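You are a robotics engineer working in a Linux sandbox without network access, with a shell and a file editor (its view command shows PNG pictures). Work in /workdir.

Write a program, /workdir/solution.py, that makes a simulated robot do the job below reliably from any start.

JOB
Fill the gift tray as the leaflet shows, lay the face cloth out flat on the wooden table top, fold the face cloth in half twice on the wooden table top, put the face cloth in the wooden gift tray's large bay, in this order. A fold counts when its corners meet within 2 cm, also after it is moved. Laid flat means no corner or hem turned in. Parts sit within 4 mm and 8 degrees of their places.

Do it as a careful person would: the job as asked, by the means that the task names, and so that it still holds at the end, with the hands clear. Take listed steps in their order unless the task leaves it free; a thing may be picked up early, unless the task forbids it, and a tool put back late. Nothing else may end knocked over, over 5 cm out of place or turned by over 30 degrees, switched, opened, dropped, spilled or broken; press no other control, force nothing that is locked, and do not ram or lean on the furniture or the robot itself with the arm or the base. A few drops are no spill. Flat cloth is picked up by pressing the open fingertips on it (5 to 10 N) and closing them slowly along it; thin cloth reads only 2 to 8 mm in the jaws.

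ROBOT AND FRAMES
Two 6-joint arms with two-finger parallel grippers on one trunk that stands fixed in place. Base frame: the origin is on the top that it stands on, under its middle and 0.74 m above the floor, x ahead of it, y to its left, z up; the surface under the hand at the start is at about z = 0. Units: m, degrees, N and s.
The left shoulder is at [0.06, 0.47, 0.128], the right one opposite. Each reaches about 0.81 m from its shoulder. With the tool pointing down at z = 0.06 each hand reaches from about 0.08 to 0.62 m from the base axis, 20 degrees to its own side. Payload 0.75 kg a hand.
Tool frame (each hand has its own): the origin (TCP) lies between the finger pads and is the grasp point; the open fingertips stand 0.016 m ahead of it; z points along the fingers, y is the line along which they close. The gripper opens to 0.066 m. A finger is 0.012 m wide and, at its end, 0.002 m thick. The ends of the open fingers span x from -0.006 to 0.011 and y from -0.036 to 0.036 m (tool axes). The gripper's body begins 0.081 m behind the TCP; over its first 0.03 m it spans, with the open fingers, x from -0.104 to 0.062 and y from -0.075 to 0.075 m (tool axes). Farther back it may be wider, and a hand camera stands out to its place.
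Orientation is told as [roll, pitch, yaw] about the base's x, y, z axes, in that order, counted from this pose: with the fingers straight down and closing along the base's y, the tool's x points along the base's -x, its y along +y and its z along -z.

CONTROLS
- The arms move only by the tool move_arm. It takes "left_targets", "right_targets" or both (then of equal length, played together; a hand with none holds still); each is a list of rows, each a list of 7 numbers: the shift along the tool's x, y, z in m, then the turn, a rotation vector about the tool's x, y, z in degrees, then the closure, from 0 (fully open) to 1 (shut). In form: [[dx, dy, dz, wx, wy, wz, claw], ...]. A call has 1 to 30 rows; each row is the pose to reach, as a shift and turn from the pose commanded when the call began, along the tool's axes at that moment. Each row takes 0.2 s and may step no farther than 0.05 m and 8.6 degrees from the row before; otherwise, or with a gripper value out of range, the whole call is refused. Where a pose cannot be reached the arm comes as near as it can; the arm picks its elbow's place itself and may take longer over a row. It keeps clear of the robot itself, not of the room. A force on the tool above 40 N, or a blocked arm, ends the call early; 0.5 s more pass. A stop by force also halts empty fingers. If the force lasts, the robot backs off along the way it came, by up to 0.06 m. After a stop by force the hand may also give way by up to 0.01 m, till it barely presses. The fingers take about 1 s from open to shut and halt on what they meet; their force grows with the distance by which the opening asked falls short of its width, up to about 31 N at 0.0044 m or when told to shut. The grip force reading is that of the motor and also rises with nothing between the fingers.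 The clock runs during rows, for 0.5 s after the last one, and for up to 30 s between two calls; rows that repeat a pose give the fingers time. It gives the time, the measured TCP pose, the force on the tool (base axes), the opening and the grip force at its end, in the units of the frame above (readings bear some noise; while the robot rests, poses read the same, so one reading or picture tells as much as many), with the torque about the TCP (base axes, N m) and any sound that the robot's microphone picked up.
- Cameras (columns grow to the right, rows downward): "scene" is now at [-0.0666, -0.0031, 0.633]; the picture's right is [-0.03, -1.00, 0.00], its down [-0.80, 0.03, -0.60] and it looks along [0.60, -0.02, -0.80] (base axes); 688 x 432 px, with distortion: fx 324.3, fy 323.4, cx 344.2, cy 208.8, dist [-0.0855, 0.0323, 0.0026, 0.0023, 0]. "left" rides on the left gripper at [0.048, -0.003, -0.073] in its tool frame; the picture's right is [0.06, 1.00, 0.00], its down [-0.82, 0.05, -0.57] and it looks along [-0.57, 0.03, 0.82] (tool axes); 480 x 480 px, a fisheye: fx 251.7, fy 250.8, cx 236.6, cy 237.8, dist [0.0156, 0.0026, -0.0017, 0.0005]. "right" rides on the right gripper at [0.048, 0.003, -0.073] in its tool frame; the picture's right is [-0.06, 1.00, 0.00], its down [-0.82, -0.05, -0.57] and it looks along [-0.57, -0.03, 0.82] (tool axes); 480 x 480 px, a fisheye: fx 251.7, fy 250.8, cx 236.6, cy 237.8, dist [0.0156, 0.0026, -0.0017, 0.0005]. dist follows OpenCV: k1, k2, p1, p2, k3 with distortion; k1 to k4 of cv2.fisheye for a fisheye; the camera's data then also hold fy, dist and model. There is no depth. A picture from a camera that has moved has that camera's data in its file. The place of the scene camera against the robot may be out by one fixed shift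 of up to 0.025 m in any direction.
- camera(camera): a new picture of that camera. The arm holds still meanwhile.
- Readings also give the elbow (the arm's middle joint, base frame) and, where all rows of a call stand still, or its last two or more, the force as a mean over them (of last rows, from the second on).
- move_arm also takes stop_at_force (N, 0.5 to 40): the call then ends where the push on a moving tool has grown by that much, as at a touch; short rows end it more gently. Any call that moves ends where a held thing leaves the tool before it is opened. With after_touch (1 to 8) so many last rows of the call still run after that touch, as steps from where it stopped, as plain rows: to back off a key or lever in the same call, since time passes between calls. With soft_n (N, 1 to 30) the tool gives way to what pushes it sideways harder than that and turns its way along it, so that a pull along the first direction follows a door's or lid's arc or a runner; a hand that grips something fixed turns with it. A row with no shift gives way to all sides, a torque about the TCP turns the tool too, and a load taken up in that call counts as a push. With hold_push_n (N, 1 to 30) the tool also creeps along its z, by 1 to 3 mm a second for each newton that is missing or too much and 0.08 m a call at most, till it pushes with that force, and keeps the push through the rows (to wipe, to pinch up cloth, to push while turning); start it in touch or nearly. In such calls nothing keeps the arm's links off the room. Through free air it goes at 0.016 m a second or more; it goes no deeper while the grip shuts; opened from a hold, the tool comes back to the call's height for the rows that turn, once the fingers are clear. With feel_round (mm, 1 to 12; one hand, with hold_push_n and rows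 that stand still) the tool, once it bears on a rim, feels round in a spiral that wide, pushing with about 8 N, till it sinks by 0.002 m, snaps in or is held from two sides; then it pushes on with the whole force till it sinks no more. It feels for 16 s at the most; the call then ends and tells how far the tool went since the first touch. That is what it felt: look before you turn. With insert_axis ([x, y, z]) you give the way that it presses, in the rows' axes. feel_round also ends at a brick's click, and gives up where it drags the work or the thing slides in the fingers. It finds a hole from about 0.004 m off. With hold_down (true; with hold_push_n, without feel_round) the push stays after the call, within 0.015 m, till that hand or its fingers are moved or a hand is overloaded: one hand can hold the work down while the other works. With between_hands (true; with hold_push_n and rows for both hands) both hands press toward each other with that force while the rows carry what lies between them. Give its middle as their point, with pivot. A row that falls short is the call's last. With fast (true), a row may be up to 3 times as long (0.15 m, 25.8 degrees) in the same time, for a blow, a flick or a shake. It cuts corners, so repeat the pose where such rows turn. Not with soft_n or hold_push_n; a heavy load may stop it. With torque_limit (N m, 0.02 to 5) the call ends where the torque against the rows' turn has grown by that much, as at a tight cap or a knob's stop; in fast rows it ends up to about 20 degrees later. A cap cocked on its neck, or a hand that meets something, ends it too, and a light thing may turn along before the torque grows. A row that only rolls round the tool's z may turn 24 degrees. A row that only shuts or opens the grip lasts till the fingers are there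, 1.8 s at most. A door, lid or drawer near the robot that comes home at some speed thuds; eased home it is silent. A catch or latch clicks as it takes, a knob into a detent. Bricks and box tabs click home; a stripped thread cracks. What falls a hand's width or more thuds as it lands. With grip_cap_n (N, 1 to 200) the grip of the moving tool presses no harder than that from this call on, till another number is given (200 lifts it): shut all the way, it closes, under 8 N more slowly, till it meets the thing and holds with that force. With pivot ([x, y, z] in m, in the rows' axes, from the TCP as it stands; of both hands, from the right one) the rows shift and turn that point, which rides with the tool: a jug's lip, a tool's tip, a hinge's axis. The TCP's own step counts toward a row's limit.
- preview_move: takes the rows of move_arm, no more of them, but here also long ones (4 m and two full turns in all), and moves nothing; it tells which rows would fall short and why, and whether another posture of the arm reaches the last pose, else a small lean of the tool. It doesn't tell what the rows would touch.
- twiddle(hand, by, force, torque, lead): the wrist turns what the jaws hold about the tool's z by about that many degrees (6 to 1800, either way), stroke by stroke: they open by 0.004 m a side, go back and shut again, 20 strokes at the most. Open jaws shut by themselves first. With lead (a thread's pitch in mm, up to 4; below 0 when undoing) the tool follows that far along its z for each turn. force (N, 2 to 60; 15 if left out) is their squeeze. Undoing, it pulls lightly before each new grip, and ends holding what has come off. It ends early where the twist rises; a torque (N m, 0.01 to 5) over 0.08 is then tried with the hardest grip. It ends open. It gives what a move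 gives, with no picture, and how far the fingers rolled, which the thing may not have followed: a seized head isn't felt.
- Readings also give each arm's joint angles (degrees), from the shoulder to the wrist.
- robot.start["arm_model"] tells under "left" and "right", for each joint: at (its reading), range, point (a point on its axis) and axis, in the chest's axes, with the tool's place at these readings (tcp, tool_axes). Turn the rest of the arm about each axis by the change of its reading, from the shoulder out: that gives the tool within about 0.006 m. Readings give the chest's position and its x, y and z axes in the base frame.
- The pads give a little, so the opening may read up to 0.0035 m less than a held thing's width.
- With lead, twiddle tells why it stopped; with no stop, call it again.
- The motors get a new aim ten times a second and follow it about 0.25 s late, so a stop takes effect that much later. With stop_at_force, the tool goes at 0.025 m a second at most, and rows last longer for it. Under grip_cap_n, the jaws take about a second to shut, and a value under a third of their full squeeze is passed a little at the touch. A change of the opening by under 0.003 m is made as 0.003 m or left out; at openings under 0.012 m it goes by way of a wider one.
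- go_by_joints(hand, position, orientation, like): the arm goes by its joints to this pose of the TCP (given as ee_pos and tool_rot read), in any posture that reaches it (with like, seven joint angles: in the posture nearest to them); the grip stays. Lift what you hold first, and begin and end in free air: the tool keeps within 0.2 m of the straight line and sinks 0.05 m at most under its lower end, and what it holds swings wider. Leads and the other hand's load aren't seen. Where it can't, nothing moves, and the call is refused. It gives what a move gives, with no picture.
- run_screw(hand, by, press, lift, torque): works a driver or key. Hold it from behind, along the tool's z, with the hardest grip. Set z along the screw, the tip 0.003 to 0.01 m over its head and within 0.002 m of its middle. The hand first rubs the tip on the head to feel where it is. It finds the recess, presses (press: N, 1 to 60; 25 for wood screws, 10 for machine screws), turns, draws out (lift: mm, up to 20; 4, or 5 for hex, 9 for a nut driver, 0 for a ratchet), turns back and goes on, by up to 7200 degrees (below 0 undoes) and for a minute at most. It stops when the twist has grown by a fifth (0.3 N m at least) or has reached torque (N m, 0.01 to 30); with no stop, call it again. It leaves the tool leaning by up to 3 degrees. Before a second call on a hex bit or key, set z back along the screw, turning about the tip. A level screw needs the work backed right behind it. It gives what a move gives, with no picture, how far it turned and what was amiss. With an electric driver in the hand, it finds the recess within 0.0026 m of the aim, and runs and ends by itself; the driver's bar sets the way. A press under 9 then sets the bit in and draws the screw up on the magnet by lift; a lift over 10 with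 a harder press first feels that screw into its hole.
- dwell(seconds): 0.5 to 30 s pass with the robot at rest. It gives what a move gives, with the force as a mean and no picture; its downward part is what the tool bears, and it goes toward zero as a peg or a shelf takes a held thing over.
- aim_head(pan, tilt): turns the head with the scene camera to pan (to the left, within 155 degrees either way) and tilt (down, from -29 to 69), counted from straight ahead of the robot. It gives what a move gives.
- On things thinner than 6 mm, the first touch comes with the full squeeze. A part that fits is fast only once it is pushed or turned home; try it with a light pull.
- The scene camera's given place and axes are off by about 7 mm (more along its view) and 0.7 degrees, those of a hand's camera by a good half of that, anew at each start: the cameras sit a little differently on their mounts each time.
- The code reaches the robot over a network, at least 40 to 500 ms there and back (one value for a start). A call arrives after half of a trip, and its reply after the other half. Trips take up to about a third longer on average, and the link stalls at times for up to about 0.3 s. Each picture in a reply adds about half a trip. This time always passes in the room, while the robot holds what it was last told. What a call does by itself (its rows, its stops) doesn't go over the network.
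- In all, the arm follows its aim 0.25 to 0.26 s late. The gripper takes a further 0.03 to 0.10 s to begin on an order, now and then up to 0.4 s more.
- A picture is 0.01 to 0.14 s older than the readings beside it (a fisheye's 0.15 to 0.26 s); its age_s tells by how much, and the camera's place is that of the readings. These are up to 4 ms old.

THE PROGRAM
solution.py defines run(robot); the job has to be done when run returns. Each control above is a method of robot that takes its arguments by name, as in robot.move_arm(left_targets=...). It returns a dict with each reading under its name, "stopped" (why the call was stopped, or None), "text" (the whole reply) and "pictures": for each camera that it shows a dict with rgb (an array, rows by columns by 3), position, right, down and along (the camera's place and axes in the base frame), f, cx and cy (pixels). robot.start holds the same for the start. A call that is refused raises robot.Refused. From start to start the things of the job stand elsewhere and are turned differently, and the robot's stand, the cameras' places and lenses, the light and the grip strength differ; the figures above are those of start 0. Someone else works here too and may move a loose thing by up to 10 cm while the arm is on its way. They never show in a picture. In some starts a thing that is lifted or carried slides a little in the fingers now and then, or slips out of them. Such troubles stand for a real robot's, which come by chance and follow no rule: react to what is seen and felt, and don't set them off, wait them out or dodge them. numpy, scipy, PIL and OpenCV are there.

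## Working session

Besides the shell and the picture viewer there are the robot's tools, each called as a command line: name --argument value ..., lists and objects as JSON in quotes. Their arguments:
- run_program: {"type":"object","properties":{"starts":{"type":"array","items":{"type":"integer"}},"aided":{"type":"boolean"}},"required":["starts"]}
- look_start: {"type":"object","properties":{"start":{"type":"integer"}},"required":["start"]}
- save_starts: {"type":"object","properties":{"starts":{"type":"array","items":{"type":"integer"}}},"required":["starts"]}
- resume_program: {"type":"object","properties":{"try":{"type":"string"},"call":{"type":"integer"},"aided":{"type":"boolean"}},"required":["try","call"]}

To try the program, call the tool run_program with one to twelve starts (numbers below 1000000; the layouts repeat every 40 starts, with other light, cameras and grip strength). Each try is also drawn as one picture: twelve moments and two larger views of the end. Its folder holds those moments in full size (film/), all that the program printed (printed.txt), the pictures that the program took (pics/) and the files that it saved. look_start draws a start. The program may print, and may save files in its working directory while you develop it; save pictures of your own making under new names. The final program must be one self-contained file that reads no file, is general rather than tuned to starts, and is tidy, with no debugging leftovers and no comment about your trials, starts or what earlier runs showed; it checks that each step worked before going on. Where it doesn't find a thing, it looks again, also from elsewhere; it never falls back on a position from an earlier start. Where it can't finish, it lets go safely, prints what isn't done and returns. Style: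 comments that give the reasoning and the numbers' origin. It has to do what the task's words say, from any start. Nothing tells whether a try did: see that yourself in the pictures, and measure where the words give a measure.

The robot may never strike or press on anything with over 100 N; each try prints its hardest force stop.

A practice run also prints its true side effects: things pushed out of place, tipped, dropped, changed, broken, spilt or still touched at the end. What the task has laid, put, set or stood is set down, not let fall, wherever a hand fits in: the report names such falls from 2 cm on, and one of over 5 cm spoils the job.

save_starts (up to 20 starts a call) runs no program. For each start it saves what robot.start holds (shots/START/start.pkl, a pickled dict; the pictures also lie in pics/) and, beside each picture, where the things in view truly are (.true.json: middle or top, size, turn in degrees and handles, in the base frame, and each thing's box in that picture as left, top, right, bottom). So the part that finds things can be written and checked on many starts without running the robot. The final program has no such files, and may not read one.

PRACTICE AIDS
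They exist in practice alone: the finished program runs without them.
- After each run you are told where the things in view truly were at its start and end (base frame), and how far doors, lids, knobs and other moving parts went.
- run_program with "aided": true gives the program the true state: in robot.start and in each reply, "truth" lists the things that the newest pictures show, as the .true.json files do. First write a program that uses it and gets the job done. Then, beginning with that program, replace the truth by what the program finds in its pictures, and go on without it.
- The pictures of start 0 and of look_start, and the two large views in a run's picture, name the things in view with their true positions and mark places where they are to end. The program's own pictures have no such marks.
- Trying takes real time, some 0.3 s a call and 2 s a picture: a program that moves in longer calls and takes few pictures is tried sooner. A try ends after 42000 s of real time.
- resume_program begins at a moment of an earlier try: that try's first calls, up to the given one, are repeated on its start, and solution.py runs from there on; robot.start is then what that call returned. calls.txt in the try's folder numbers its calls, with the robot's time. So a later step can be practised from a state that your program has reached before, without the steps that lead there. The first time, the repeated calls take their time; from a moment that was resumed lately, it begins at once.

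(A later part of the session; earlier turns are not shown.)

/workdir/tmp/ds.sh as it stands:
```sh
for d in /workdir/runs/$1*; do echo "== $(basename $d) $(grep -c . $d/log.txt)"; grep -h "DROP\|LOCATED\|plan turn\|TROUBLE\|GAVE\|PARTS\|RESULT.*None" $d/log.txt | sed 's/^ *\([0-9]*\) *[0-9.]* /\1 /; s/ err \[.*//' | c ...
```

```bash
cd /workdir; sh tmp/ds.sh 089_
```

```text
== 089_start55 287
78 DROP soap
90 LOCATED soap 0.72 4 [358.2 364.5 53.5] tilt 0 /0
127 DROP tin
139 LOCATED tin 0.75 4 [221.4 345.5 32.0] tilt 176 /180
139 plan turn tin cost 2.12+0.75 tilt 176 tool tilt 20 w 0.046 end lean 17 [0.26 0.03]
167 LOCATED tin 0.78 4 [262.3 30.9 13.5] tilt 177 /180
167 plan turn tin cost 1.27+0.37 tilt 177 tool tilt 40 w 0.046 end lean 47 [0.26 0.03]
200 LOCATED tin 0.72 4 [269.7 24.8 22.8] tilt 89 /88
200 plan turn tin cost 0.37+0.09 tilt 89 tool tilt 40 w 0.046 end lean 49 [0.26 0.03]
235 LOCATED tin 0.60 4 [260.5 30.9 15.7] tilt 2 /0
246 DROP tin
258 LOCATED tin 0.60 4 [254.6 123.0 16.4] tilt 2 /0
293 PARTS  dish [-0.7 -1.1 22] y1 t0 soap [0.3 -1 45] y1 t0 tin [0.1 -0.8 23] y63 t0
== 089_start61 352
96 DROP soap
108 LOCATED soap 0.78 4 [438.2 341.4 39.8] tilt 36 /36
108 plan turn soap cost 0.13+0.03 tilt 36 tool tilt 20 w 0.043 end lean 16 [0.26 0.03]
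140 LOCATED soap 0.85 4 [259.9 29.6 16.0] tilt 3 /0
186 DROP tin
198 LOCATED tin 0.78 4 [240.5 254.9 31.5] tilt 178 /180
198 plan turn tin cost 3.54+0.88 tilt 178 tool tilt 2 w 0.046 end lean 1 [0.26 0.03]
228 LOCATED tin 0.79 4 [262.0 27.9 16.6] tilt 178 /180
228 plan turn tin cost 1.27+0.25 tilt 178 tool tilt 40 w 0.046 end lean 48 [0.26 0.03]
264 LOCATED tin 0.76 4 [256.8 32.3 23.6] tilt 87 /88
264 plan turn tin cost 0.26+0.06 tilt 87 tool tilt 40 w 0.046 end lean 47 [0.26 0.03]
298 LOCATED tin 0.59 4 [258.8 32.2 18.9] tilt 3 /0
311 DROP tin
323 LOCATED tin 0.61 4 [266.1 194.7 18.4] tilt 2 /0
356 PARTS  dish [0.4 -0.5 22] y0 t0 soap [0.4 -0.5 45] y1 t0 tin [1 0.8 23] y62 t0
== 089_start62 303
86 DROP soap
98 LOCATED soap 0.86 4 [371.2 417.1 28.1] tilt 21 /14
98 plan turn soap cost 0.44+0.38 tilt 21 tool tilt 28 w 0.043 end lean 13 [0.26 0.03]
129 LOCATED soap 0.86 4 [256.6 28.6 15.9] tilt 4 /0
165 DROP tin
177 LOCATED tin 0.73 4 [255.4 340.7 28.1] tilt 158 /160
177 plan turn tin cost 2.10+0.40 tilt 158 tool tilt 2 w 0.046 end lean 22 [0.26 0.03]
211 LOCATED tin 0.80 4 [261.7 28.8 15.4] tilt 180 /177
211 plan turn tin cost 1.28+0.26 tilt 180 tool tilt 40 w 0.046 end lean 50 [0.26 0.03]
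244 LOCATED tin 0.69 4 [261.3 32.7 25.5] tilt 90 /88
244 plan turn tin cost 0.37+0.05 tilt 90 tool tilt 40 w 0.046 end lean 50 [0.26 0.03]
272 LOCATED tin 0.54 4 [260.6 27.0 17.9] tilt 2 /0
308 PARTS  dish [-0.6 0.4 22] y0 t0 soap [0.4 0.5 45] y0 t0 tin [-0 0.7 23] y39 t0
== 089_start63 245
52 DROP soap dish
64 LOCATED soap dish 0.79 4 [403.0 417.9 39.0] tilt 30 /28
64 plan turn soap dish cost 0.16+0.21 tilt 30 tool tilt 20 w 0.0555 end lean -9 [0.26 0.03]
96 LOCATED soap dish 0.76 4 [261.9 31.0 19.7] tilt 14 /0
174 DROP tin
186 LOCATED tin 0.53 4 [263.0 339.0 24.0] tilt 2 /0
198 DROP tin
210 LOCATED tin 0.53 4 [262.5 339.1 23.7] tilt 2 /0
248 PARTS  dish [-0 -0.3 22] y0 t0 soap [-0 0.7 45] y0 t0 tin [-0 -1 23] y27 t0
== 089_start64 185
80 DROP soap
93 LOCATED soap 0.87 4 [483.7 440.6 25.3] tilt 7 /0
138 DROP tin
150 LOCATED tin 0.52 4 [353.6 356.0 76.2] tilt 0 /0
189 PARTS  dish [0.4 0.5 22] y1 t0 soap [-1.6 0.4 45] y1 t0 tin [-0 -0.3 23] y67 t0
== 089_start65 404
82 DROP soap
94 LOCATED soap 0.82 4 [467.6 382.3 24.9] tilt 5 /0
136 DROP tin
148 LOCATED tin 0.57 4 [354.1 300.2 76.2] tilt 1 /0
166 DROP tin
178 LOCATED tin 0.76 4 [250.3 301.8 32.2] tilt 178 /180
178 plan turn tin cost 2.03+0.27 tilt 178 tool tilt 1 w 0.046 end lean 2 [0.26 0.03]
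210 LOCATED tin 0.81 4 [260.2 28.9 15.4] tilt 179 /179
210 plan turn tin cost 1.27+0.29 tilt 179 tool tilt 40 w 0.046 end lean 49 [0.26 0.03]
244 LOCATED tin 0.78 4 [268.2 25.4 24.3] tilt 90 /88
244 plan turn tin cost 0.37+0.05 tilt 90 tool tilt 40 w 0.046 end lean 50 [0.26 0.03]
278 LOCATED tin 0.57 4 [258.7 29.5 18.0] tilt 0 /0
405 PARTS  dish [-0.4 -1 22] y0 t0 soap [-1.4 -2 45] y0 t0 tin [0 -0.8 23] y-8 t0
== 089_start66 424
56 DROP soap dish
68 LOCATED soap dish 0.80 4 [356.5 257.8 33.2] tilt 12 /0
168 LOCATED tin 0.92 4 [551.6 658.8 111.7] tilt 128 /0
168 plan turn tin cost 2.76+0.03 tilt 128 tool tilt 53 w 0.046 end lean -2 [ 0.26 -0.02]
177 TROUBLE an arm is held up
191 LOCATED tin 0.81 4 [521.6 644.6 91.0] tilt 50 /0
191 plan turn tin cost 0.22+0.11 tilt 50 tool tilt 40 w 0.046 end lean 10 [ 0.26 -0.02]
215 LOCATED tin 0.73 4 [538.6 654.6 109.6] tilt 50 /0
215 plan turn tin cost 0.54+0.07 tilt 50 tool tilt 46 w 0.046 end lean 5 [ 0.26 -0.02]
239 LOCATED tin 0.91 4 [510.2 633.6 105.3] tilt 51 /0
239 plan turn tin cost 0.26+0.09 tilt 51 tool tilt 40 w 0.046 end lean 11 [ 0.26 -0.02]
260 LOCATED tin 0.87 4 [553.3 660.4 111.9] tilt 54 /0
260 plan turn tin cost 0.85+0.31 tilt 54 tool tilt 61 w 0.046 end lean 12 [ 0.26 -0.02]
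261 TROUBLE an arm is held up
274 LOCATED tin 0.90 4 [556.1 662.8 97.0] tilt 127 /0
274 plan turn tin cost 2.72+0.03 tilt 127 tool tilt 52 w 0.046 end lean 2 [ 0.26 -0.02]
283 TROUBLE an arm is held up
297 LOCATED tin 0.78 4 [539.4 654.6 113.2] tilt 52 /0
297 plan turn tin cost 0.33+0.35 tilt 52 tool tilt 41 w 0.046 end lean 11 [ 0.26 -0.02]
324 LOCATED tin 0.77 4 [542.3 657.0 110.5] tilt 52 /0
324 plan turn tin cost 0.80+0.05 tilt 52 tool tilt 49 w 0.046 end lean 8 [ 0.26 -0.02]
349 LOCATED tin 0.83 4 [558.0 664.7 101.4] tilt 54 /0
349 plan turn tin cost 0.85+0.01 tilt 54 tool tilt 57 w 0.046 end lean -7 [ 0.26 -0.02]
358 TROUBLE an arm is held up
372 LOCATED tin 0.92 4 [507.9 632.5 106.9] tilt 129 /0
372 plan turn tin cost 2.22+0.10 tilt 129 tool tilt 50 w 0.046 end lean -1 [ 0.26 -0.02]
380 TROUBLE an arm is held up
394 LOCATED tin 0.87 4 [514.6 638.6 100.2] tilt 131 /0
394 plan turn tin cost 2.25+0.09 tilt 131 tool tilt 50 w 0.046 end lean 1 [ 0.26 -0.02]
401 TROUBLE an arm is held up
415 LOCATED tin 0.91 4 [514.5 640.1 97.4] tilt 52 /0
415 plan turn tin cost 0.23+0.09 tilt 52 tool tilt 40 w 0.046 end lean 12 [ 0.26 -0.02]
427 GAVE UP not in its place: the tin
430 PARTS  dish [1 0.7 22] y0 t0 soap [1 -1.3 45] y-1 t0 tin [-360 257 17] y-22 t0
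== 089_start67 331
96 DROP soap
108 LOCATED soap 0.83 4 [376.7 416.9 36.2] tilt 27 /26
108 plan turn soap cost 0.15+0.05 tilt 27 tool tilt 4 w 0.043 end lean -26 [ 0.26 -0.02]
141 LOCATED soap 0.83 4 [259.2 -20.1 19.9] tilt 6 /0
181 DROP tin
193 LOCATED tin 0.57 4 [335.6 221.6 18.8] tilt 1 /0
207 DROP tin
219 LOCATED tin 0.79 4 [288.8 208.2 17.3] tilt 175 /0
219 plan turn tin cost 1.26+0.19 tilt 175 tool tilt 40 w 0.046 end lean 45 [0.26 0.03]
254 LOCATED tin 0.72 4 [267.7 32.7 26.7] tilt 90 /88
254 plan turn tin cost 0.28+0.06 tilt 90 tool tilt 40 w 0.046 end lean 50 [0.26 0.03]
283 LOCATED tin 0.57 4 [257.1 27.6 21.3] tilt 1 /0
333 PARTS  dish [-0 -0.3 22] y1 t0 soap [-0 -0.3 45] y1 t0 tin [-0 -0 23] y44 t0
== 089_start71 424
94 DROP soap
106 LOCATED soap 0.84 4 [512.4 398.0 22.8] tilt 4 /0
154 DROP tin
166 LOCATED tin 0.73 4 [248.0 340.3 20.8] tilt 174 /180
166 plan turn tin cost 3.60+0.19 tilt 174 tool tilt 5 w 0.046 end lean 4 [0.26 0.03]
198 LOCATED tin 0.81 4 [263.4 28.8 16.4] tilt 177 /173
198 plan turn tin cost 1.26+0.25 tilt 177 tool tilt 40 w 0.046 end lean 47 [0.26 0.03]
229 LOCATED tin 0.75 4 [255.3 26.5 24.3] tilt 90 /88
229 plan turn tin cost 0.30+0.06 tilt 90 tool tilt 40 w 0.046 end lean 50 [0.26 0.03]
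258 LOCATED tin 0.58 4 [257.2 27.9 18.8] tilt 2 /0
278 LOCATED tin 0.59 2 [245.7 -63.1 17.2] tilt 2 /0
281 LOCATED tin 0.58 2 [245.2 -62.4 16.6] tilt 1 /0
290 LOCATED tin -0.06 4 [272.2 -44.8 49.7] tilt 63 /0
290 TROUBLE the tin was not found
297 LOCATED tin 0.57 2 [245.3 -63.1 16.1] tilt 3 /0
300 LOCATED tin 0.58 2 [245.6 -61.8 18.0] tilt 2 /0
309 LOCATED tin -0.18 4 [222.9 -43.6 1.6] tilt 126 /0
309 TROUBLE the tin was not found
316 LOCATED tin 0.59 2 [245.6 -63.9 16.1] tilt 4 /0
319 LOCATED tin 0.57 2 [246.1 -62.1 16.9] tilt 2 /0
328 LOCATED tin -0.20 4 [309.2 6.9 -31.6] tilt 140 /0
328 TROUBLE the tin was not found
335 LOCATED tin 0.59 2 [244.9 -61.8 17.9] tilt 2 /0
338 LOCATED tin 0.57 2 [245.4 -61.3 17.7] tilt 1 /0
347 LOCATED tin -0.27 4 [330.4 -32.4 18.9] tilt 120 /0
347 TROUBLE the tin was not found
354 LOCATED tin 0.57 2 [246.0 -62.6 16.5] tilt 2 /0
357 LOCATED tin 0.59 2 [246.0 -62.5 16.6] tilt 2 /0
366 LOCATED tin -0.29 4 [253.1 -4.0 -14.9] tilt 127 /0
366 TROUBLE the tin was not found
373 LOCATED tin 0.57 2 [245.2 -62.3 17.4] tilt 2 /0
376 LOCATED tin 0.58 2 [244.6 -62.6 17.8] tilt 5 /0
385 LOCATED tin -0.29 4 [295.6 69.4 -30.8] tilt 125 /0
385 TROUBLE the tin was not found
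392 LOCATED tin 0.57 2 [245.8 -62.7 17.2] tilt 3 /0
395 LOCATED tin 0.58 2 [245.1 -62.5 17.3] tilt 4 /0
404 LOCATED tin -0.24 4 [236.0 -14.0 -11.7] tilt 138 /0
404 TROUBLE the tin was not found
411 LOCATED tin 0.57 2 [244.5 -63.0 17.7] tilt 4 /0
414 LOCATED tin 0.58 2 [245.5 -63.0 16.8] tilt 3 /0
423 LOCATED tin -0.14 4 [278.4 -28.1 57.9] tilt 117 /0
423 TROUBLE the tin was not found
423 GAVE UP not in its place: the tin
426 PARTS  dish [-1.3 2.2 22] y1 t0 soap [-3.2 1.1 45] y1 t0 tin [401.9 11.5 17] y-71 t0
== 089_start72 189
48 DROP soap dish
60 LOCATED soap dish 0.77 4 [364.9 352.1 37.3] tilt 19 /18
140 DROP tin
152 LOCATED tin 0.54 4 [342.5 238.9 18.7] tilt 2 /0
190 PARTS  dish [-1 -1.3 22] y0 t0 soap [-0 -1.3 45] y0 t0 tin [-0 1 23] y-33 t0
== 089_start75 346
52 DROP soap dish
64 LOCATED soap dish 0.77 4 [407.5 618.2 11.7] tilt 17 /179
79 LOCATED soap dish 0.75 4 [407.9 618.2 11.4] tilt 17 /179
97 LOCATED soap dish 0.72 4 [407.7 618.2 11.0] tilt 16 /179
115 LOCATED soap dish 0.73 4 [408.1 617.9 11.1] tilt 16 /179
130 LOCATED soap dish 0.72 4 [406.3 616.8 13.2] tilt 8 /179
145 LOCATED soap dish 0.78 4 [407.8 617.4 11.6] tilt 18 /179
165 LOCATED soap dish 0.65 4 [408.1 616.6 12.7] tilt 15 /179
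180 LOCATED soap dish 0.69 4 [408.3 616.4 12.7] tilt 8 /179
195 LOCATED soap dish 0.68 4 [407.8 616.8 11.8] tilt 11 /179
210 LOCATED soap dish 0.71 4 [407.8 618.4 11.3] tilt 18 /179
225 LOCATED soap dish 0.76 4 [408.2 618.2 11.1] tilt 19 /179
243 LOCATED soap dish 0.74 4 [407.9 618.3 11.5] tilt 14 /179
258 LOCATED soap dish 0.71 4 [407.6 618.0 10.5] tilt 17 /179
273 LOCATED soap dish 0.72 4 [407.7 618.2 11.4] tilt 15 /179
288 LOCATED soap dish 0.76 4 [408.1 618.2 11.6] tilt 17 /179
294 GAVE UP not in its place: the soap dish, the soap, the tin
297 PARTS  dish [142.5 -140.8 17] y3 t179 soap [-35.2 -213.7 21] y-2 t0 tin [-99.7 -108.1 25] y78 t0
== 089_start78 334
51 DROP soap dish
63 LOCATED soap dish 0.65 4 [343.4 513.1 18.5] tilt 10 /180
84 LOCATED soap dish 0.59 4 [341.0 509.3 20.3] tilt 12 /180
99 LOCATED soap dish 0.62 4 [340.9 509.8 19.7] tilt 10 /180
114 LOCATED soap dish 0.59 4 [341.0 509.5 20.4] tilt 10 /180
129 LOCATED soap dish 0.60 4 [340.2 509.4 20.6] tilt 10 /180
144 LOCATED soap dish 0.61 4 [340.8 509.8 19.3] tilt 11 /180
159 LOCATED soap dish 0.61 4 [340.8 509.3 19.6] tilt 10 /180
174 LOCATED soap dish 0.62 4 [341.2 509.4 19.3] tilt 11 /180
189 LOCATED soap dish 0.60 4 [341.2 509.5 19.9] tilt 11 /180
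204 LOCATED soap dish 0.61 4 [341.1 509.2 20.0] tilt 12 /180
219 LOCATED soap dish 0.59 4 [341.1 510.0 20.3] tilt 10 /180
234 LOCATED soap dish 0.60 4 [341.2 509.2 19.8] tilt 11 /180
249 LOCATED soap dish 0.61 4 [341.7 510.0 18.5] tilt 11 /180
264 LOCATED soap dish 0.57 4 [340.8 509.3 20.1] tilt 11 /180
279 LOCATED soap dish 0.58 4 [340.2 509.3 20.3] tilt 10 /180
282 GAVE UP not in its place: the soap dish, the soap, the tin
285 PARTS  dish [-167 -0.3 22] y60 t180 soap [-105 133.7 21] y0 t0 tin [-36 216 25] y50 t0
```

```bash
cd /workdir; cat src/b_fit.py src/c_things.py
```

```text
from a_geom import *
# ----------------------------------------------------------------------------
# Fitting solid models to a picture.  A model's edges are projected, the colour
# step that each should show is predicted by casting a ray on either side of
# it, and the pose is moved till the predicted steps lie on the seen ones.
# ----------------------------------------------------------------------------
WOOD = vec(185, 146, 100)       # the table top; every picture is balanced to this colour
HAZE = 10                       # added before taking a hue, so that the noise of near-black has none
SIDE_SHADE = 0.62               # upright faces get about this share of the light on level ones


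class Solid:
    """A convex block between two level outlines (counter-clockwise), maybe with holes."""

    def __init__(self, foot, z0, z1, colour, top=None, holes=()):
        top = foot if top is None else top
        self.low = np.column_stack([foot, np.full(len(foot), z0)])
        self.high = np.column_stack([top, np.full(len(top), z1)])
        sides = unit(np.cross(np.roll(self.low, -1, 0) - self.low, self.high - self.low))
        self.normals = np.vstack([sides, UP, -UP])
        self.levels = np.r_[np.sum(sides * self.low, 1), z1, -z0]
        self.colour, self.holes = vec(*colour), holes

    def span(self, origin, dirs):
        """Where rays enter and leave the block, and the faces there."""
        slope = dirs @ self.normals.T
        t = (self.levels - self.normals @ origin) / np.where(np.abs(slope) < 1e-9, 1e-9, slope)
        t_in, t_out = np.where(slope < 0, t, -9), np.where(slope >= 0, t, 9)
        return t_in.max(1), t_out.min(1), t_in.argmax(1), t_out.argmin(1)

    def hit(self, origin, dirs):
        """Range to the block along each ray (inf for a miss) and the upward part of the face hit."""
        t_in, t_out, face, _ = self.span(origin, dirs)
        up = self.normals[face, 2]
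        for hole in self.holes:
            h_in, h_out, _, h_face = hole.span(origin, dirs)
            through = (h_in < t_in + 1e-6) & (h_out > t_in)
            t_in, up = np.where(through, h_out, t_in), np.where(through, -hole.normals[h_face, 2], up)
        return np.where((t_in < t_out - 1e-6) & (t_in > 0), t_in, np.inf), up

    def gaps(self, points):
        """About how far each point is outside the block; its holes are open at the top."""
        gaps = (points @ self.normals.T - self.levels).max(1)
        for hole in self.holes:
            gaps = np.maximum(gaps, -np.delete(points @ hole.normals.T - hole.levels, -2, 1).max(1))
        return gaps

    def edges(self):
        pairs = [(ring, np.roll(ring, -1, 0)) for ring in (self.low, self.high)] + [(self.low, self.high)]
        own = np.concatenate([np.stack(pair, 1) for pair in pairs])
        return np.concatenate([own] + [hole.edges() for hole in self.holes])


def rectangle(x0, x1, y0, y1):
    return vec([x0, y0], [x1, y0], [x1, y1], [x0, y1])


def centred(size_x, size_y, x=0.0, y=0.0):
    return rectangle(x - size_x / 2, x + size_x / 2, y - size_y / 2, y + size_y / 2)


def circle(radius, x=0.0, y=0.0):
    return np.array([radius * toward(a) + (x, y) for a in range(0, 360, 10)])


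class Model:
    """Solids in one frame, with points spread along their edges.

    It is recognised by the patch of colour that passes the test `own`; that patch lies
    within `radius` of the point `pivot`.
    """

    def __init__(self, solids, spacing=0.003, own=None, pivot=(0, 0, 0), radius=0.1):
        self.solids, self.own, self.pivot, self.radius = solids, own, vec(*pivot), radius
        points, tangents = [], []
        for a, b in np.concatenate([s.edges() for s in solids]):
            n = max(1, round(np.linalg.norm(b - a) / spacing))
            points.append(a + (np.arange(n)[:, None] + 0.5) / n * (b - a))
            tangents.append(np.tile(unit(b - a), (n, 1)))
        self.points, self.tangents = np.concatenate(points), np.concatenate(tangents)


def balance(view):
    """Scales the picture's channels so that the table has its standard colour."""
    h, w = view.rgb.shape[:2]
    pixels = np.mgrid[8:w:8, 8:h:8].reshape(2, -1).T
    pixels = pixels[view.shows(pixels)]
    spots = view.on_level(pixels, 0.0)
    colours = view.rgb[pixels[:, 1], pixels[:, 0]] + 1
    red, blue = np.log(colours[:, 0] / colours[:, 1]), np.log(colours[:, 2] / colours[:, 1])
    wood = (spots[:, 0] < 0.8) & (red > 0.1) & (red < 0.4) & (blue < -0.22) & (colours[:, 1] > 60)
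    if wood.sum() > 40:
        view.rgb = view.rgb * (WOOD / np.median(colours[wood], 0)).astype(np.float32)
    return view


def render(view, scene, pixels):
    """Expected colour (zero where unknown) and range at the pixels for a scene of (model, pose) pairs."""
    dirs = view.rays(pixels)
    ranges, colours = np.full(len(dirs), np.inf), np.zeros((len(dirs), 3))
    for model, T in scene:
        origin, local = (view.T[:3, 3] - T[:3, 3]) @ T[:3, :3], dirs @ T[:3, :3]
        for solid in model.solids:
            t, up = solid.hit(origin, local)
            nearer = t < ranges - 1e-5
            ranges[nearer] = t[nearer]
            colours[nearer] = solid.colour * np.where(up[nearer, None] > 0.9, 1.0, SIDE_SHADE)
    return colours, ranges


def looks(rgb):
    """Hue and a little of the brightness: shadows change the latter, so it counts less."""
    return np.concatenate([unit(rgb + HAZE), 0.12 * np.log(rgb.sum(-1, keepdims=True) + 3 * HAZE)], -1)


def visible_edges(view, scene):
    """The edge points of the scene's first model that should show as a clean step.

    Gives them with their pixels, normals in the picture, and the looks of both sides;
    the first side is always a known surface, the second is nan if it is not.
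    """
    model, T = scene[0]
    points = apply(T, model.points)
    pixels = view.project(points)
    along = view.project(points + 0.001 * model.tangents @ T[:3, :3].T) - pixels
    distance = np.linalg.norm(points - view.T[:3, 3], axis=1)
    # Edges that point nearly at the camera have no clear direction in the picture.
    keep = view.shows(pixels, 6) & (np.linalg.norm(along, axis=1) * distance > 0.0003 * view.focal[0])
    points, pixels, distance = model.points[keep], pixels[keep], distance[keep]
    normal = unit(along[keep])[:, ::-1] * (1, -1)
    colours, ranges = render(view, scene, np.concatenate([pixels + k * normal for k in (-0.1, 0.1, -1.5, 1.5)]))
    sides, ranges = looks(colours).reshape(4, -1, 4), ranges.reshape(4, -1)
    step, beyond = sides[1] - sides[0], np.abs(sides[:2] - sides[2:]).max(0)
    # No second step may lie within the blur's width; beside a step in hue, one in shade does no harm.
    in_hue = np.linalg.norm(step[:, :3], axis=1) > 0.05
    alone = (beyond[:, :3].max(1) < 0.025) & (in_hue | (beyond[:, 3] < 0.01))
    keep = (np.abs(ranges[:2].min(0) - distance) < 0.0015) & (np.linalg.norm(step, axis=1) > 0.03) & alone
    sides = np.where(colours.reshape(4, -1, 3)[:2].any(-1, keepdims=True), sides[:2], np.nan)
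    flip = np.isnan(sides[0, :, :1])
    normal, sides = np.where(flip, -normal, normal), np.where(flip, sides[::-1], sides)
    return points[keep], pixels[keep], normal[keep], sides[0, keep], sides[1, keep]


def find_edges(view, scene, reach):
    """Looks up to `reach` pixels across each visible edge point for the step that it should make.

    Gives the model's points, their normals, the pixels found (nan for none) and weights.
    """
    points, pixels, normal, first, second = visible_edges(view, scene)
    if not len(points):
        return points, normal, pixels, np.zeros(0)
    ks = np.arange(-reach - 2.5, reach + 2.6, 0.5)
    line = pixels[:, None] + ks[:, None] * normal[:, None]
    along = normal[:, None, ::-1] * (1, -1)
    profile = np.mean([view.sample(line + k * along) for k in (-1.5, 0, 1.5)], 0)
    # Steps are peaks of the colour's change, its grey part turned down.
    change = profile[:, 6:-2] - profile[:, 2:-6]
    change = np.linalg.norm(change - 0.6 * change.mean(-1, keepdims=True), axis=-1)
    peak = (change[:, 1:-1] >= change[:, :-2]) & (change[:, 1:-1] > change[:, 2:])
    ks, seen = ks[5:-5], looks(profile)
    before, after, first, second = seen[:, 1:-9], seen[:, 9:-1], first[:, None], second[:, None]
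    # Of several steps the best is the one that goes the expected way between the expected colours.
    # Against an unknown background any step away from the thing's own colour will do.
    off_before = np.linalg.norm(before - first, axis=-1)
    known = np.sum((after - before) * (second - first), -1) / np.sum((second - first) ** 2, -1)
    unknown = (np.linalg.norm(after - first, axis=-1) - off_before) / 0.1
    off_after = np.linalg.norm(after - second, axis=-1)
    score = np.clip(np.where(np.isnan(known), unknown, known), 0, 1) * peak * np.exp(
        -((off_before + np.where(np.isnan(known), off_before, off_after)) / 0.3) ** 2 - 0.5 * (ks / (reach + 1)) ** 2)
    best, rows = score.argmax(1), np.arange(len(score))
    a, b, c = (change[rows, best + k] for k in range(3))
    found = pixels + (ks[best] + 0.25 * (a - c) / np.minimum(a - 2 * b + c, -1e-6))[:, None] * normal
    found[score[rows, best] < 0.15] = np.nan
    return points, normal, found, np.minimum(b / 25, 1) * np.sqrt(score[rows, best])


def fit(views, arrange, spread, reaches, start=0.0):
    """Finds the parameters x for which arrange(x), a (camera pose, scene) for each view, matches the pictures.

    The edges of each scene's first entry are used, sought within each of `reaches` in turn.
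    x is drawn toward zero with the standard deviations `spread`.  Gives x, and for each
    view the share and number of the visible edge points that are met within a pixel.
    """
    spread = np.asarray(spread, float)
    z = start / spread
    for reach in reaches:
        edges = []
        for view, (camera, scene) in zip(views, arrange(z * spread)):
            view.T = camera
            edges.append(find_edges(view, scene, reach))
        # Neighbouring points err alike, so no picture counts for more than 150 of them.
        weight = np.concatenate([w * np.sqrt(150 / max(len(w), 150)) for _, _, _, w in edges])

        def gaps(z):
            return [np.sum((view.project(apply(scene[0][1], points), camera) - found) * normal, 1)
                    for view, (camera, scene), (points, normal, found, _) in zip(views, arrange(z * spread), edges)]

        def residuals(z):       # Cauchy's loss: a wrong edge far off pulls little
            g, scale = np.nan_to_num(np.concatenate(gaps(z))), reach / 4
            return np.r_[weight * np.sign(g) * scale * np.sqrt(np.log1p((g / scale) ** 2)), 0.5 * z]

        z = least_squares(residuals, z, method='lm', max_nfev=10 * (len(z) + 1)).x
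    for view, (camera, _) in zip(views, arrange(z * spread)):
        view.T = camera
    met = [np.abs(np.nan_to_num(g, nan=9)) < 1 for g in gaps(z)]
    return z * spread, [(m.sum() / max(len(m), 1), int(m.sum())) for m in met]


def fit_pose(view, model, T, rest, shift, tilt, spin, reaches=(8, 5, 3, 2)):
    """The model's pose near T, with the share and number of its edge points that are met.

    shift (m), tilt and spin (degrees) say how far off T may be; `rest` is the rest of the scene.
    """
    camera, pivot, back = view.T, pose(model.pivot), pose(-model.pivot)

    def placed(x):
        return nudged(T @ pivot, x) @ back

    x, [met] = fit([view], lambda x: [(camera, [(model, placed(x))] + rest)],
                   [*np.broadcast_to(shift, 3), tilt, tilt, spin], reaches)
    return (placed(x), *met)


def match(view, model, poses, rest, reach):
    """Coarse search: draws the model in each pose and slides the patch of its own colour
    `reach` pixels around.  The poses share one pivot.  Gives them slid home, the best first."""
    pivot = apply(poses[0], model.pivot)
    middle = view.project(pivot)
    half = model.radius * view.focal[0] / np.linalg.norm(pivot - view.T[:3, 3])
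    cell = max(1.0, half / 24)

    def grid(cells):
        return middle + cell * np.stack(np.meshgrid(*[np.arange(-cells, cells + 1)] * 2), -1)

    n, m = int(half / cell), int(reach / cell) + 1

    def drawn(scene, cells):
        colours, _ = render(view, scene, grid(cells).reshape(-1, 2))
        return model.own(*tints(colours)).reshape(2 * cells + 1, -1).astype(np.float32)

    seen = view.sample(grid(n + m), cv2.GaussianBlur(view.mask(model.own).astype(np.float32), (0, 0), 0.4 * cell))
    seen *= 1 - cv2.dilate(drawn(rest, n + m), np.ones((3, 3)))     # known things of a like colour
    results = []
    for T in poses:
        patch = cv2.GaussianBlur(drawn([(model, T)], n), (0, 0), 0.6)
        _, score, _, place = cv2.minMaxLoc(cv2.matchTemplate(seen, patch - 0.3 * cv2.dilate(
            patch, np.ones((7, 7))), cv2.TM_CCORR))
        moved = view.on_level(middle + cell * (vec(*place) - m), pivot[2])[0]
        results.append((-score / np.sqrt(patch.sum() + 1), pose(moved - pivot) @ T))
    return [T for _, T in sorted(results, key=lambda r: r[0])]


def blobs(view, mask, z, smallest, largest):
    """The outlines (n x 2, on the level z) of the mask's patches within an area range, largest first."""
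    mask = cv2.morphologyEx(cv2.morphologyEx(mask, cv2.MORPH_CLOSE, np.ones((3, 3))), cv2.MORPH_OPEN, np.ones((3, 3)))
    found = []
    for contour in cv2.findContours(mask, cv2.RETR_EXTERNAL, cv2.CHAIN_APPROX_NONE)[0]:
        if len(contour) > 12:
            outline = view.on_level(contour[:, 0], z)[:, :2].astype(np.float32)
            if smallest < cv2.contourArea(outline) < largest:
                found.append(outline)
    return sorted(found, key=cv2.contourArea, reverse=True)


class Skin:
    """A block's surface as points 5 mm apart, each with the colour test that it should pass.

    Matching these to several pictures is coarser than fitting edges, but needs no first guess
    of the attitude, so it finds a thing that has tumbled.  Points count from the block's middle.
    """

    def __init__(self, solid, tests, is_second=lambda x, y, z: x != x, shiny=False):
        self.middle = (solid.low.mean(0) + solid.high.mean(0)) / 2
        grid = 0.005 * (np.mgrid[-10:10, -10:10, -10:10].reshape(3, -1).T + 0.5)
        heights = (grid + self.middle) @ solid.normals.T - solid.levels
        shell = np.abs(heights.max(1)) < 0.0025
        self.normals = solid.normals[heights.argmax(1)][shell]
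        self.points = grid[shell] - heights.max(1)[shell, None] * self.normals
        self.tests, self.kinds, self.shiny = tests, is_second(*self.points.T).astype(int), shiny

    def evidence(self, view, scene):
        """Half-size maps: for each test +1 where it passes, -1 where it fails and 0 where that tells
        nothing (in the dark, or on a known thing of that colour); last the range to the known scene."""
        pixels = np.mgrid[:view.rgb.shape[1]:2, :view.rgb.shape[0]:2].T
        colours, ranges = render(view, scene, pixels.reshape(-1, 2))
        lit = view.shows(pixels) & (view.rgb[::2, ::2].max(-1) > 45)
        layers = []
        for test in self.tests:
            known = test(*tints(colours)).reshape(lit.shape).astype(np.uint8)
            layer = np.where(view.mask(test)[::2, ::2], 1.0 - cv2.dilate(known, np.ones((3, 3))), -1.0 * lit)
            layers.append(cv2.GaussianBlur(layer, (0, 0), 0.7))
        return np.dstack(layers + [np.minimum(ranges, 9).reshape(lit.shape)]).astype(np.float32)

    def score(self, views, maps, places, turns):
        """For each pose, the sum of the evidence over the points that show, and the sum's upper limit."""
        R = turns.as_matrix().transpose(0, 2, 1)
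        points, normals = self.points @ R + places[:, None], self.normals @ R
        total, limit = 0, 1e-9
        for view, image in zip(views, maps):
            sight = points - view.T[:3, 3]
            distance = np.linalg.norm(sight, axis=-1)
            facing = -np.sum(sight * normals, -1) / distance
            seen = view.sample(view.project(points) / 2, image)
            weight = np.maximum(facing, 0) * (distance < seen[..., -1] + 0.003) * (distance.mean() / distance) ** 2
            if self.shiny:      # bare metal looks grey only where it mirrors the room, not the table
                weight *= (self.kinds > 0) | (sight[..., 2] / distance + 2 * facing * normals[..., 2] > 0.15)
            total += np.sum(weight * seen[:, np.arange(len(self.kinds)), self.kinds], 1)
            limit += weight.sum(1)
        return total, limit

    def locate(self, views, scenes, around):
        """The best pose near the first view's ray to `around`, and how well it agrees (-1 to 1).

        Of many random poses the better ones climb on, each by the best of twelve shrinking random steps.
        """
        maps = [self.evidence(view, scene) for view, scene in zip(views, scenes)]
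        random = np.random.RandomState(0)
        ray = around - views[0].T[:3, 3]
        places = around + 0.033 * random.uniform(-1, 1, (3000, 3)) @ vec([1, 0, 0], [0, 1, 0], ray / ray[2])
        turns = Rotation.from_quat(random.normal(size=(3000, 4)))
        for k, count in enumerate(np.geomspace(80, 4, 28).astype(int)):
            total, limit = self.score(views, maps, places, turns)
            best = total.reshape(-1, 12).argmax(1) + np.arange(0, len(total), 12)
            best = np.repeat(best[np.argsort(-total[best])[:count]], 12)
            step = random.normal(0, 0.89 ** k, (len(best), 6))
            step[::12] = 0
            places, turns = places[best] + 0.008 * step[:, :3], Rotation.from_rotvec(0.35 * step[:, 3:]) * turns[best]
        T = pose(places[0], turns[0].as_matrix())
        flipped = T @ pose(np.zeros(3), turn([180, 0, 0]))
        T = max(T, flipped, key=lambda T: sum(self.print_shown(*pair, T) for pair in zip(views, scenes)))
        return T @ pose(-self.middle), total[best[0]] / max(limit[best[0]], 0.3 * len(self.points))

    def print_shown(self, view, scene, T):
        """How well a close view shows the middle of the top face; negative if that is plain.

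        Print or slats make the brightness vary by a tenth or more within 3 mm, a plain face by a fiftieth.
        """
        patch = 0.001 * np.mgrid[-12:13, -9:10].T
        points = apply(T, np.insert(patch, 2, self.points[:, 2].max(), -1))
        pixels, sight = view.project(points), points.mean((0, 1)) - view.T[:3, 3]
        clear = np.mean(render(view, scene, pixels.reshape(-1, 2))[1] > np.linalg.norm(sight))
        light = np.log(view.sample(pixels)[..., 1] + HAZE)
        contrast = np.std(cv2.GaussianBlur(light, (0, 0), 0.6) - cv2.GaussianBlur(light, (0, 0), 3))
        if view.fisheye and -unit(sight) @ T[:3, 2] > 0.15: log('    print %.3f facing %.2f clear %.2f' % (contrast, -unit(sight) @ T[:3, 2], clear))  #dbg
        return view.fisheye * max(-unit(sight) @ T[:3, 2] - 0.15, 0) * clear ** 4 * np.clip(contrast / 0.035 - 1, -1, 1)
from b_fit import *
# ----------------------------------------------------------------------------
# The things of the job.  Sizes and colours (under balanced light) are those of
# the articles themselves, measured in close pictures.
# ----------------------------------------------------------------------------
PALE_WOOD, FELT_PINK = (205, 168, 112), (160, 88, 104)
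BROWN, SOAP_PINK, PAPER = (128, 80, 50), (215, 135, 158), (210, 202, 195)
GREEN, SILVER, BLACK = (82, 122, 66), (175, 170, 165), (36, 33, 30)
MIRROR = (0, 0, 0)              # the tin's side shows its surroundings: no colour can be expected


def is_pink(red, blue, light):
    return (red > 0.33) & (blue > -0.08) & (blue < red - 0.1) & (light > 60)


def is_rose(red, blue, light):      # the soap, also where a sheen makes it pale
    return (red > 0.2) & (blue > -0.12) & (blue < red - 0.05) & (light > 80)


def is_band(red, blue, light):      # the soap's paper band with its red print
    return is_rose(red, blue, light) | (red < 0.2) & (blue > -0.27) & (blue < red + 0.06) & (light > 80)


def is_brown(red, blue, light):     # redder than the table, or as pale with sheen but less yellow
    return (red > np.clip(0.02 - 0.85 * blue, 0.22, 0.37)) & (blue < -0.2) & (light > 40) & (light < 170)


def is_wood(red, blue, light):
    return (red > 0.1) & (red < 0.4) & (blue < -0.22) & (light > 75)


def is_green(red, blue, light):
    return (red < -0.1) & (blue < -0.12) & (light > 50)


def is_olive(red, blue, light):     # the green label, also when only the table's glow lights it
    return (red < 0.07) & (blue < -0.22) & (light > 35)


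def is_grey(red, blue, light):
    return (red > -0.07) & (red < 0.13) & (blue > -0.2) & (blue < red + 0.08) & (light > 85)


def is_purple(red, blue, light):
    return (blue > 0.18) & (red > 0.03) & (blue > red + 0.04) & (light > 35)


# Tray frame: origin on the table under its middle, x along it toward the insert,
# y from the round pocket toward the oblong one.
FLOOR, INSERT_TOP, WALL_TOP = 0.006, 0.016, 0.036
OBLONG_POCKET, ROUND_POCKET, LARGE_BAY = (0.100, 0.0363), (0.100, -0.056), (-0.047, 0.0)
BAY_SIZE = 0.194, 0.198
TRAY = Model([
    Solid(centred(0.300, 0.210), 0, WALL_TOP, PALE_WOOD,
          holes=[Solid(centred(0.288, 0.198), FLOOR, WALL_TOP, PALE_WOOD)]),
    Solid(rectangle(0.050, 0.056, -0.099, 0.099), FLOOR, 0.020, PALE_WOOD),
    Solid(rectangle(0.056, 0.144, -0.099, 0.099), FLOOR, INSERT_TOP, FELT_PINK,
          holes=[Solid(centred(0.058, 0.088, *OBLONG_POCKET), FLOOR, INSERT_TOP, FELT_PINK),
                 Solid(circle(0.024, *ROUND_POCKET), FLOOR, INSERT_TOP, FELT_PINK)]),
], spacing=0.004, own=is_pink, pivot=(0.100, 0, INSERT_TOP), radius=0.125)

# Part frames: origin under the middle, z out of the printed (or open) top, x across the width.
SLATS = 0.025                   # height of the dish's slats, on which the soap lies
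DISH = Model([Solid(centred(0.0555, 0.085), 0.0047, 0.032, BROWN,
                    holes=[Solid(centred(0.046, 0.074), SLATS, 0.032, BROWN)])],
             own=is_brown, pivot=(0, 0, 0.028), radius=0.062)
SOAP = Model([Solid(centred(0.0426, 0.0705), 0, 0.0256, SOAP_PINK),
              Solid(centred(0.043, 0.0287), 0, 0.0258, PAPER)], own=is_rose, pivot=(0, 0, 0.022), radius=0.054)
TIN = Model([Solid(circle(0.0225), 0, 0.0336, MIRROR), Solid(circle(0.0235), 0.0336, 0.0338, SILVER),
             Solid(circle(0.0201), 0.0338, 0.034, GREEN)], own=is_green, pivot=(0, 0, 0.034), radius=0.036)
SKINS = {DISH: Skin(DISH.solids[0], [is_brown]),
         SOAP: Skin(SOAP.solids[0], [is_rose, is_band], lambda x, y, z: np.abs(y) < 0.0143),
         TIN: Skin(TIN.solids[0], [is_grey, is_olive], lambda x, y, z: (z > 0.0165) & (np.hypot(x, y) < 0.02), True)}


def finger_model(width, z0, z1):
    """Both fingers between two depths in the tool frame.  They are wedges that meet at the tips."""
    def section(z, side):
        back = (0.016 - z) / 0.041
        ys = side * (width / 2 + vec(0.004 * back, 0.0017 + 0.0173 * back))
        return rectangle(-0.0019 - 0.0146 * back, 0.008 + 0.0083 * back, ys.min(), ys.max())

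    return Model([Solid(section(z0, side), z0, z1, BLACK, top=section(z1, side)) for side in (1, -1)], 0.002)


def search(view, model, areas, yaws, rest, z=0.0, tilt=0.3, rise=0.001, where=lambda xy: True):
    """Tries the model on each patch of its colour.  Gives the best pose and its share of edges met."""
    best = (None, 0.0, 0)
    patches = blobs(view, view.mask(model.own), z + model.pivot[2], *areas)
    for middle in list(filter(where, [vec(*cv2.minAreaRect(outline)[0]) for outline in patches]))[:6]:
        poses = [flat_pose(middle, z + model.pivot[2], yaw) @ pose(-model.pivot) for yaw in yaws]
        size = model.radius * view.focal[0] / np.linalg.norm(at(middle, z) - view.T[:3, 3])
        for T in match(view, model, poses, rest, 0.6 * size)[:2]:
            result = fit_pose(view, model, T, rest, (0.01, 0.01, rise), tilt, 8,
                              [r for r in (16, 10, 6) if r < size / 4] + [4, 3, 2])
            if result[1] * min(result[2], 40) > best[1] * min(best[2], 40):
                best = result
    return best[:2]
```

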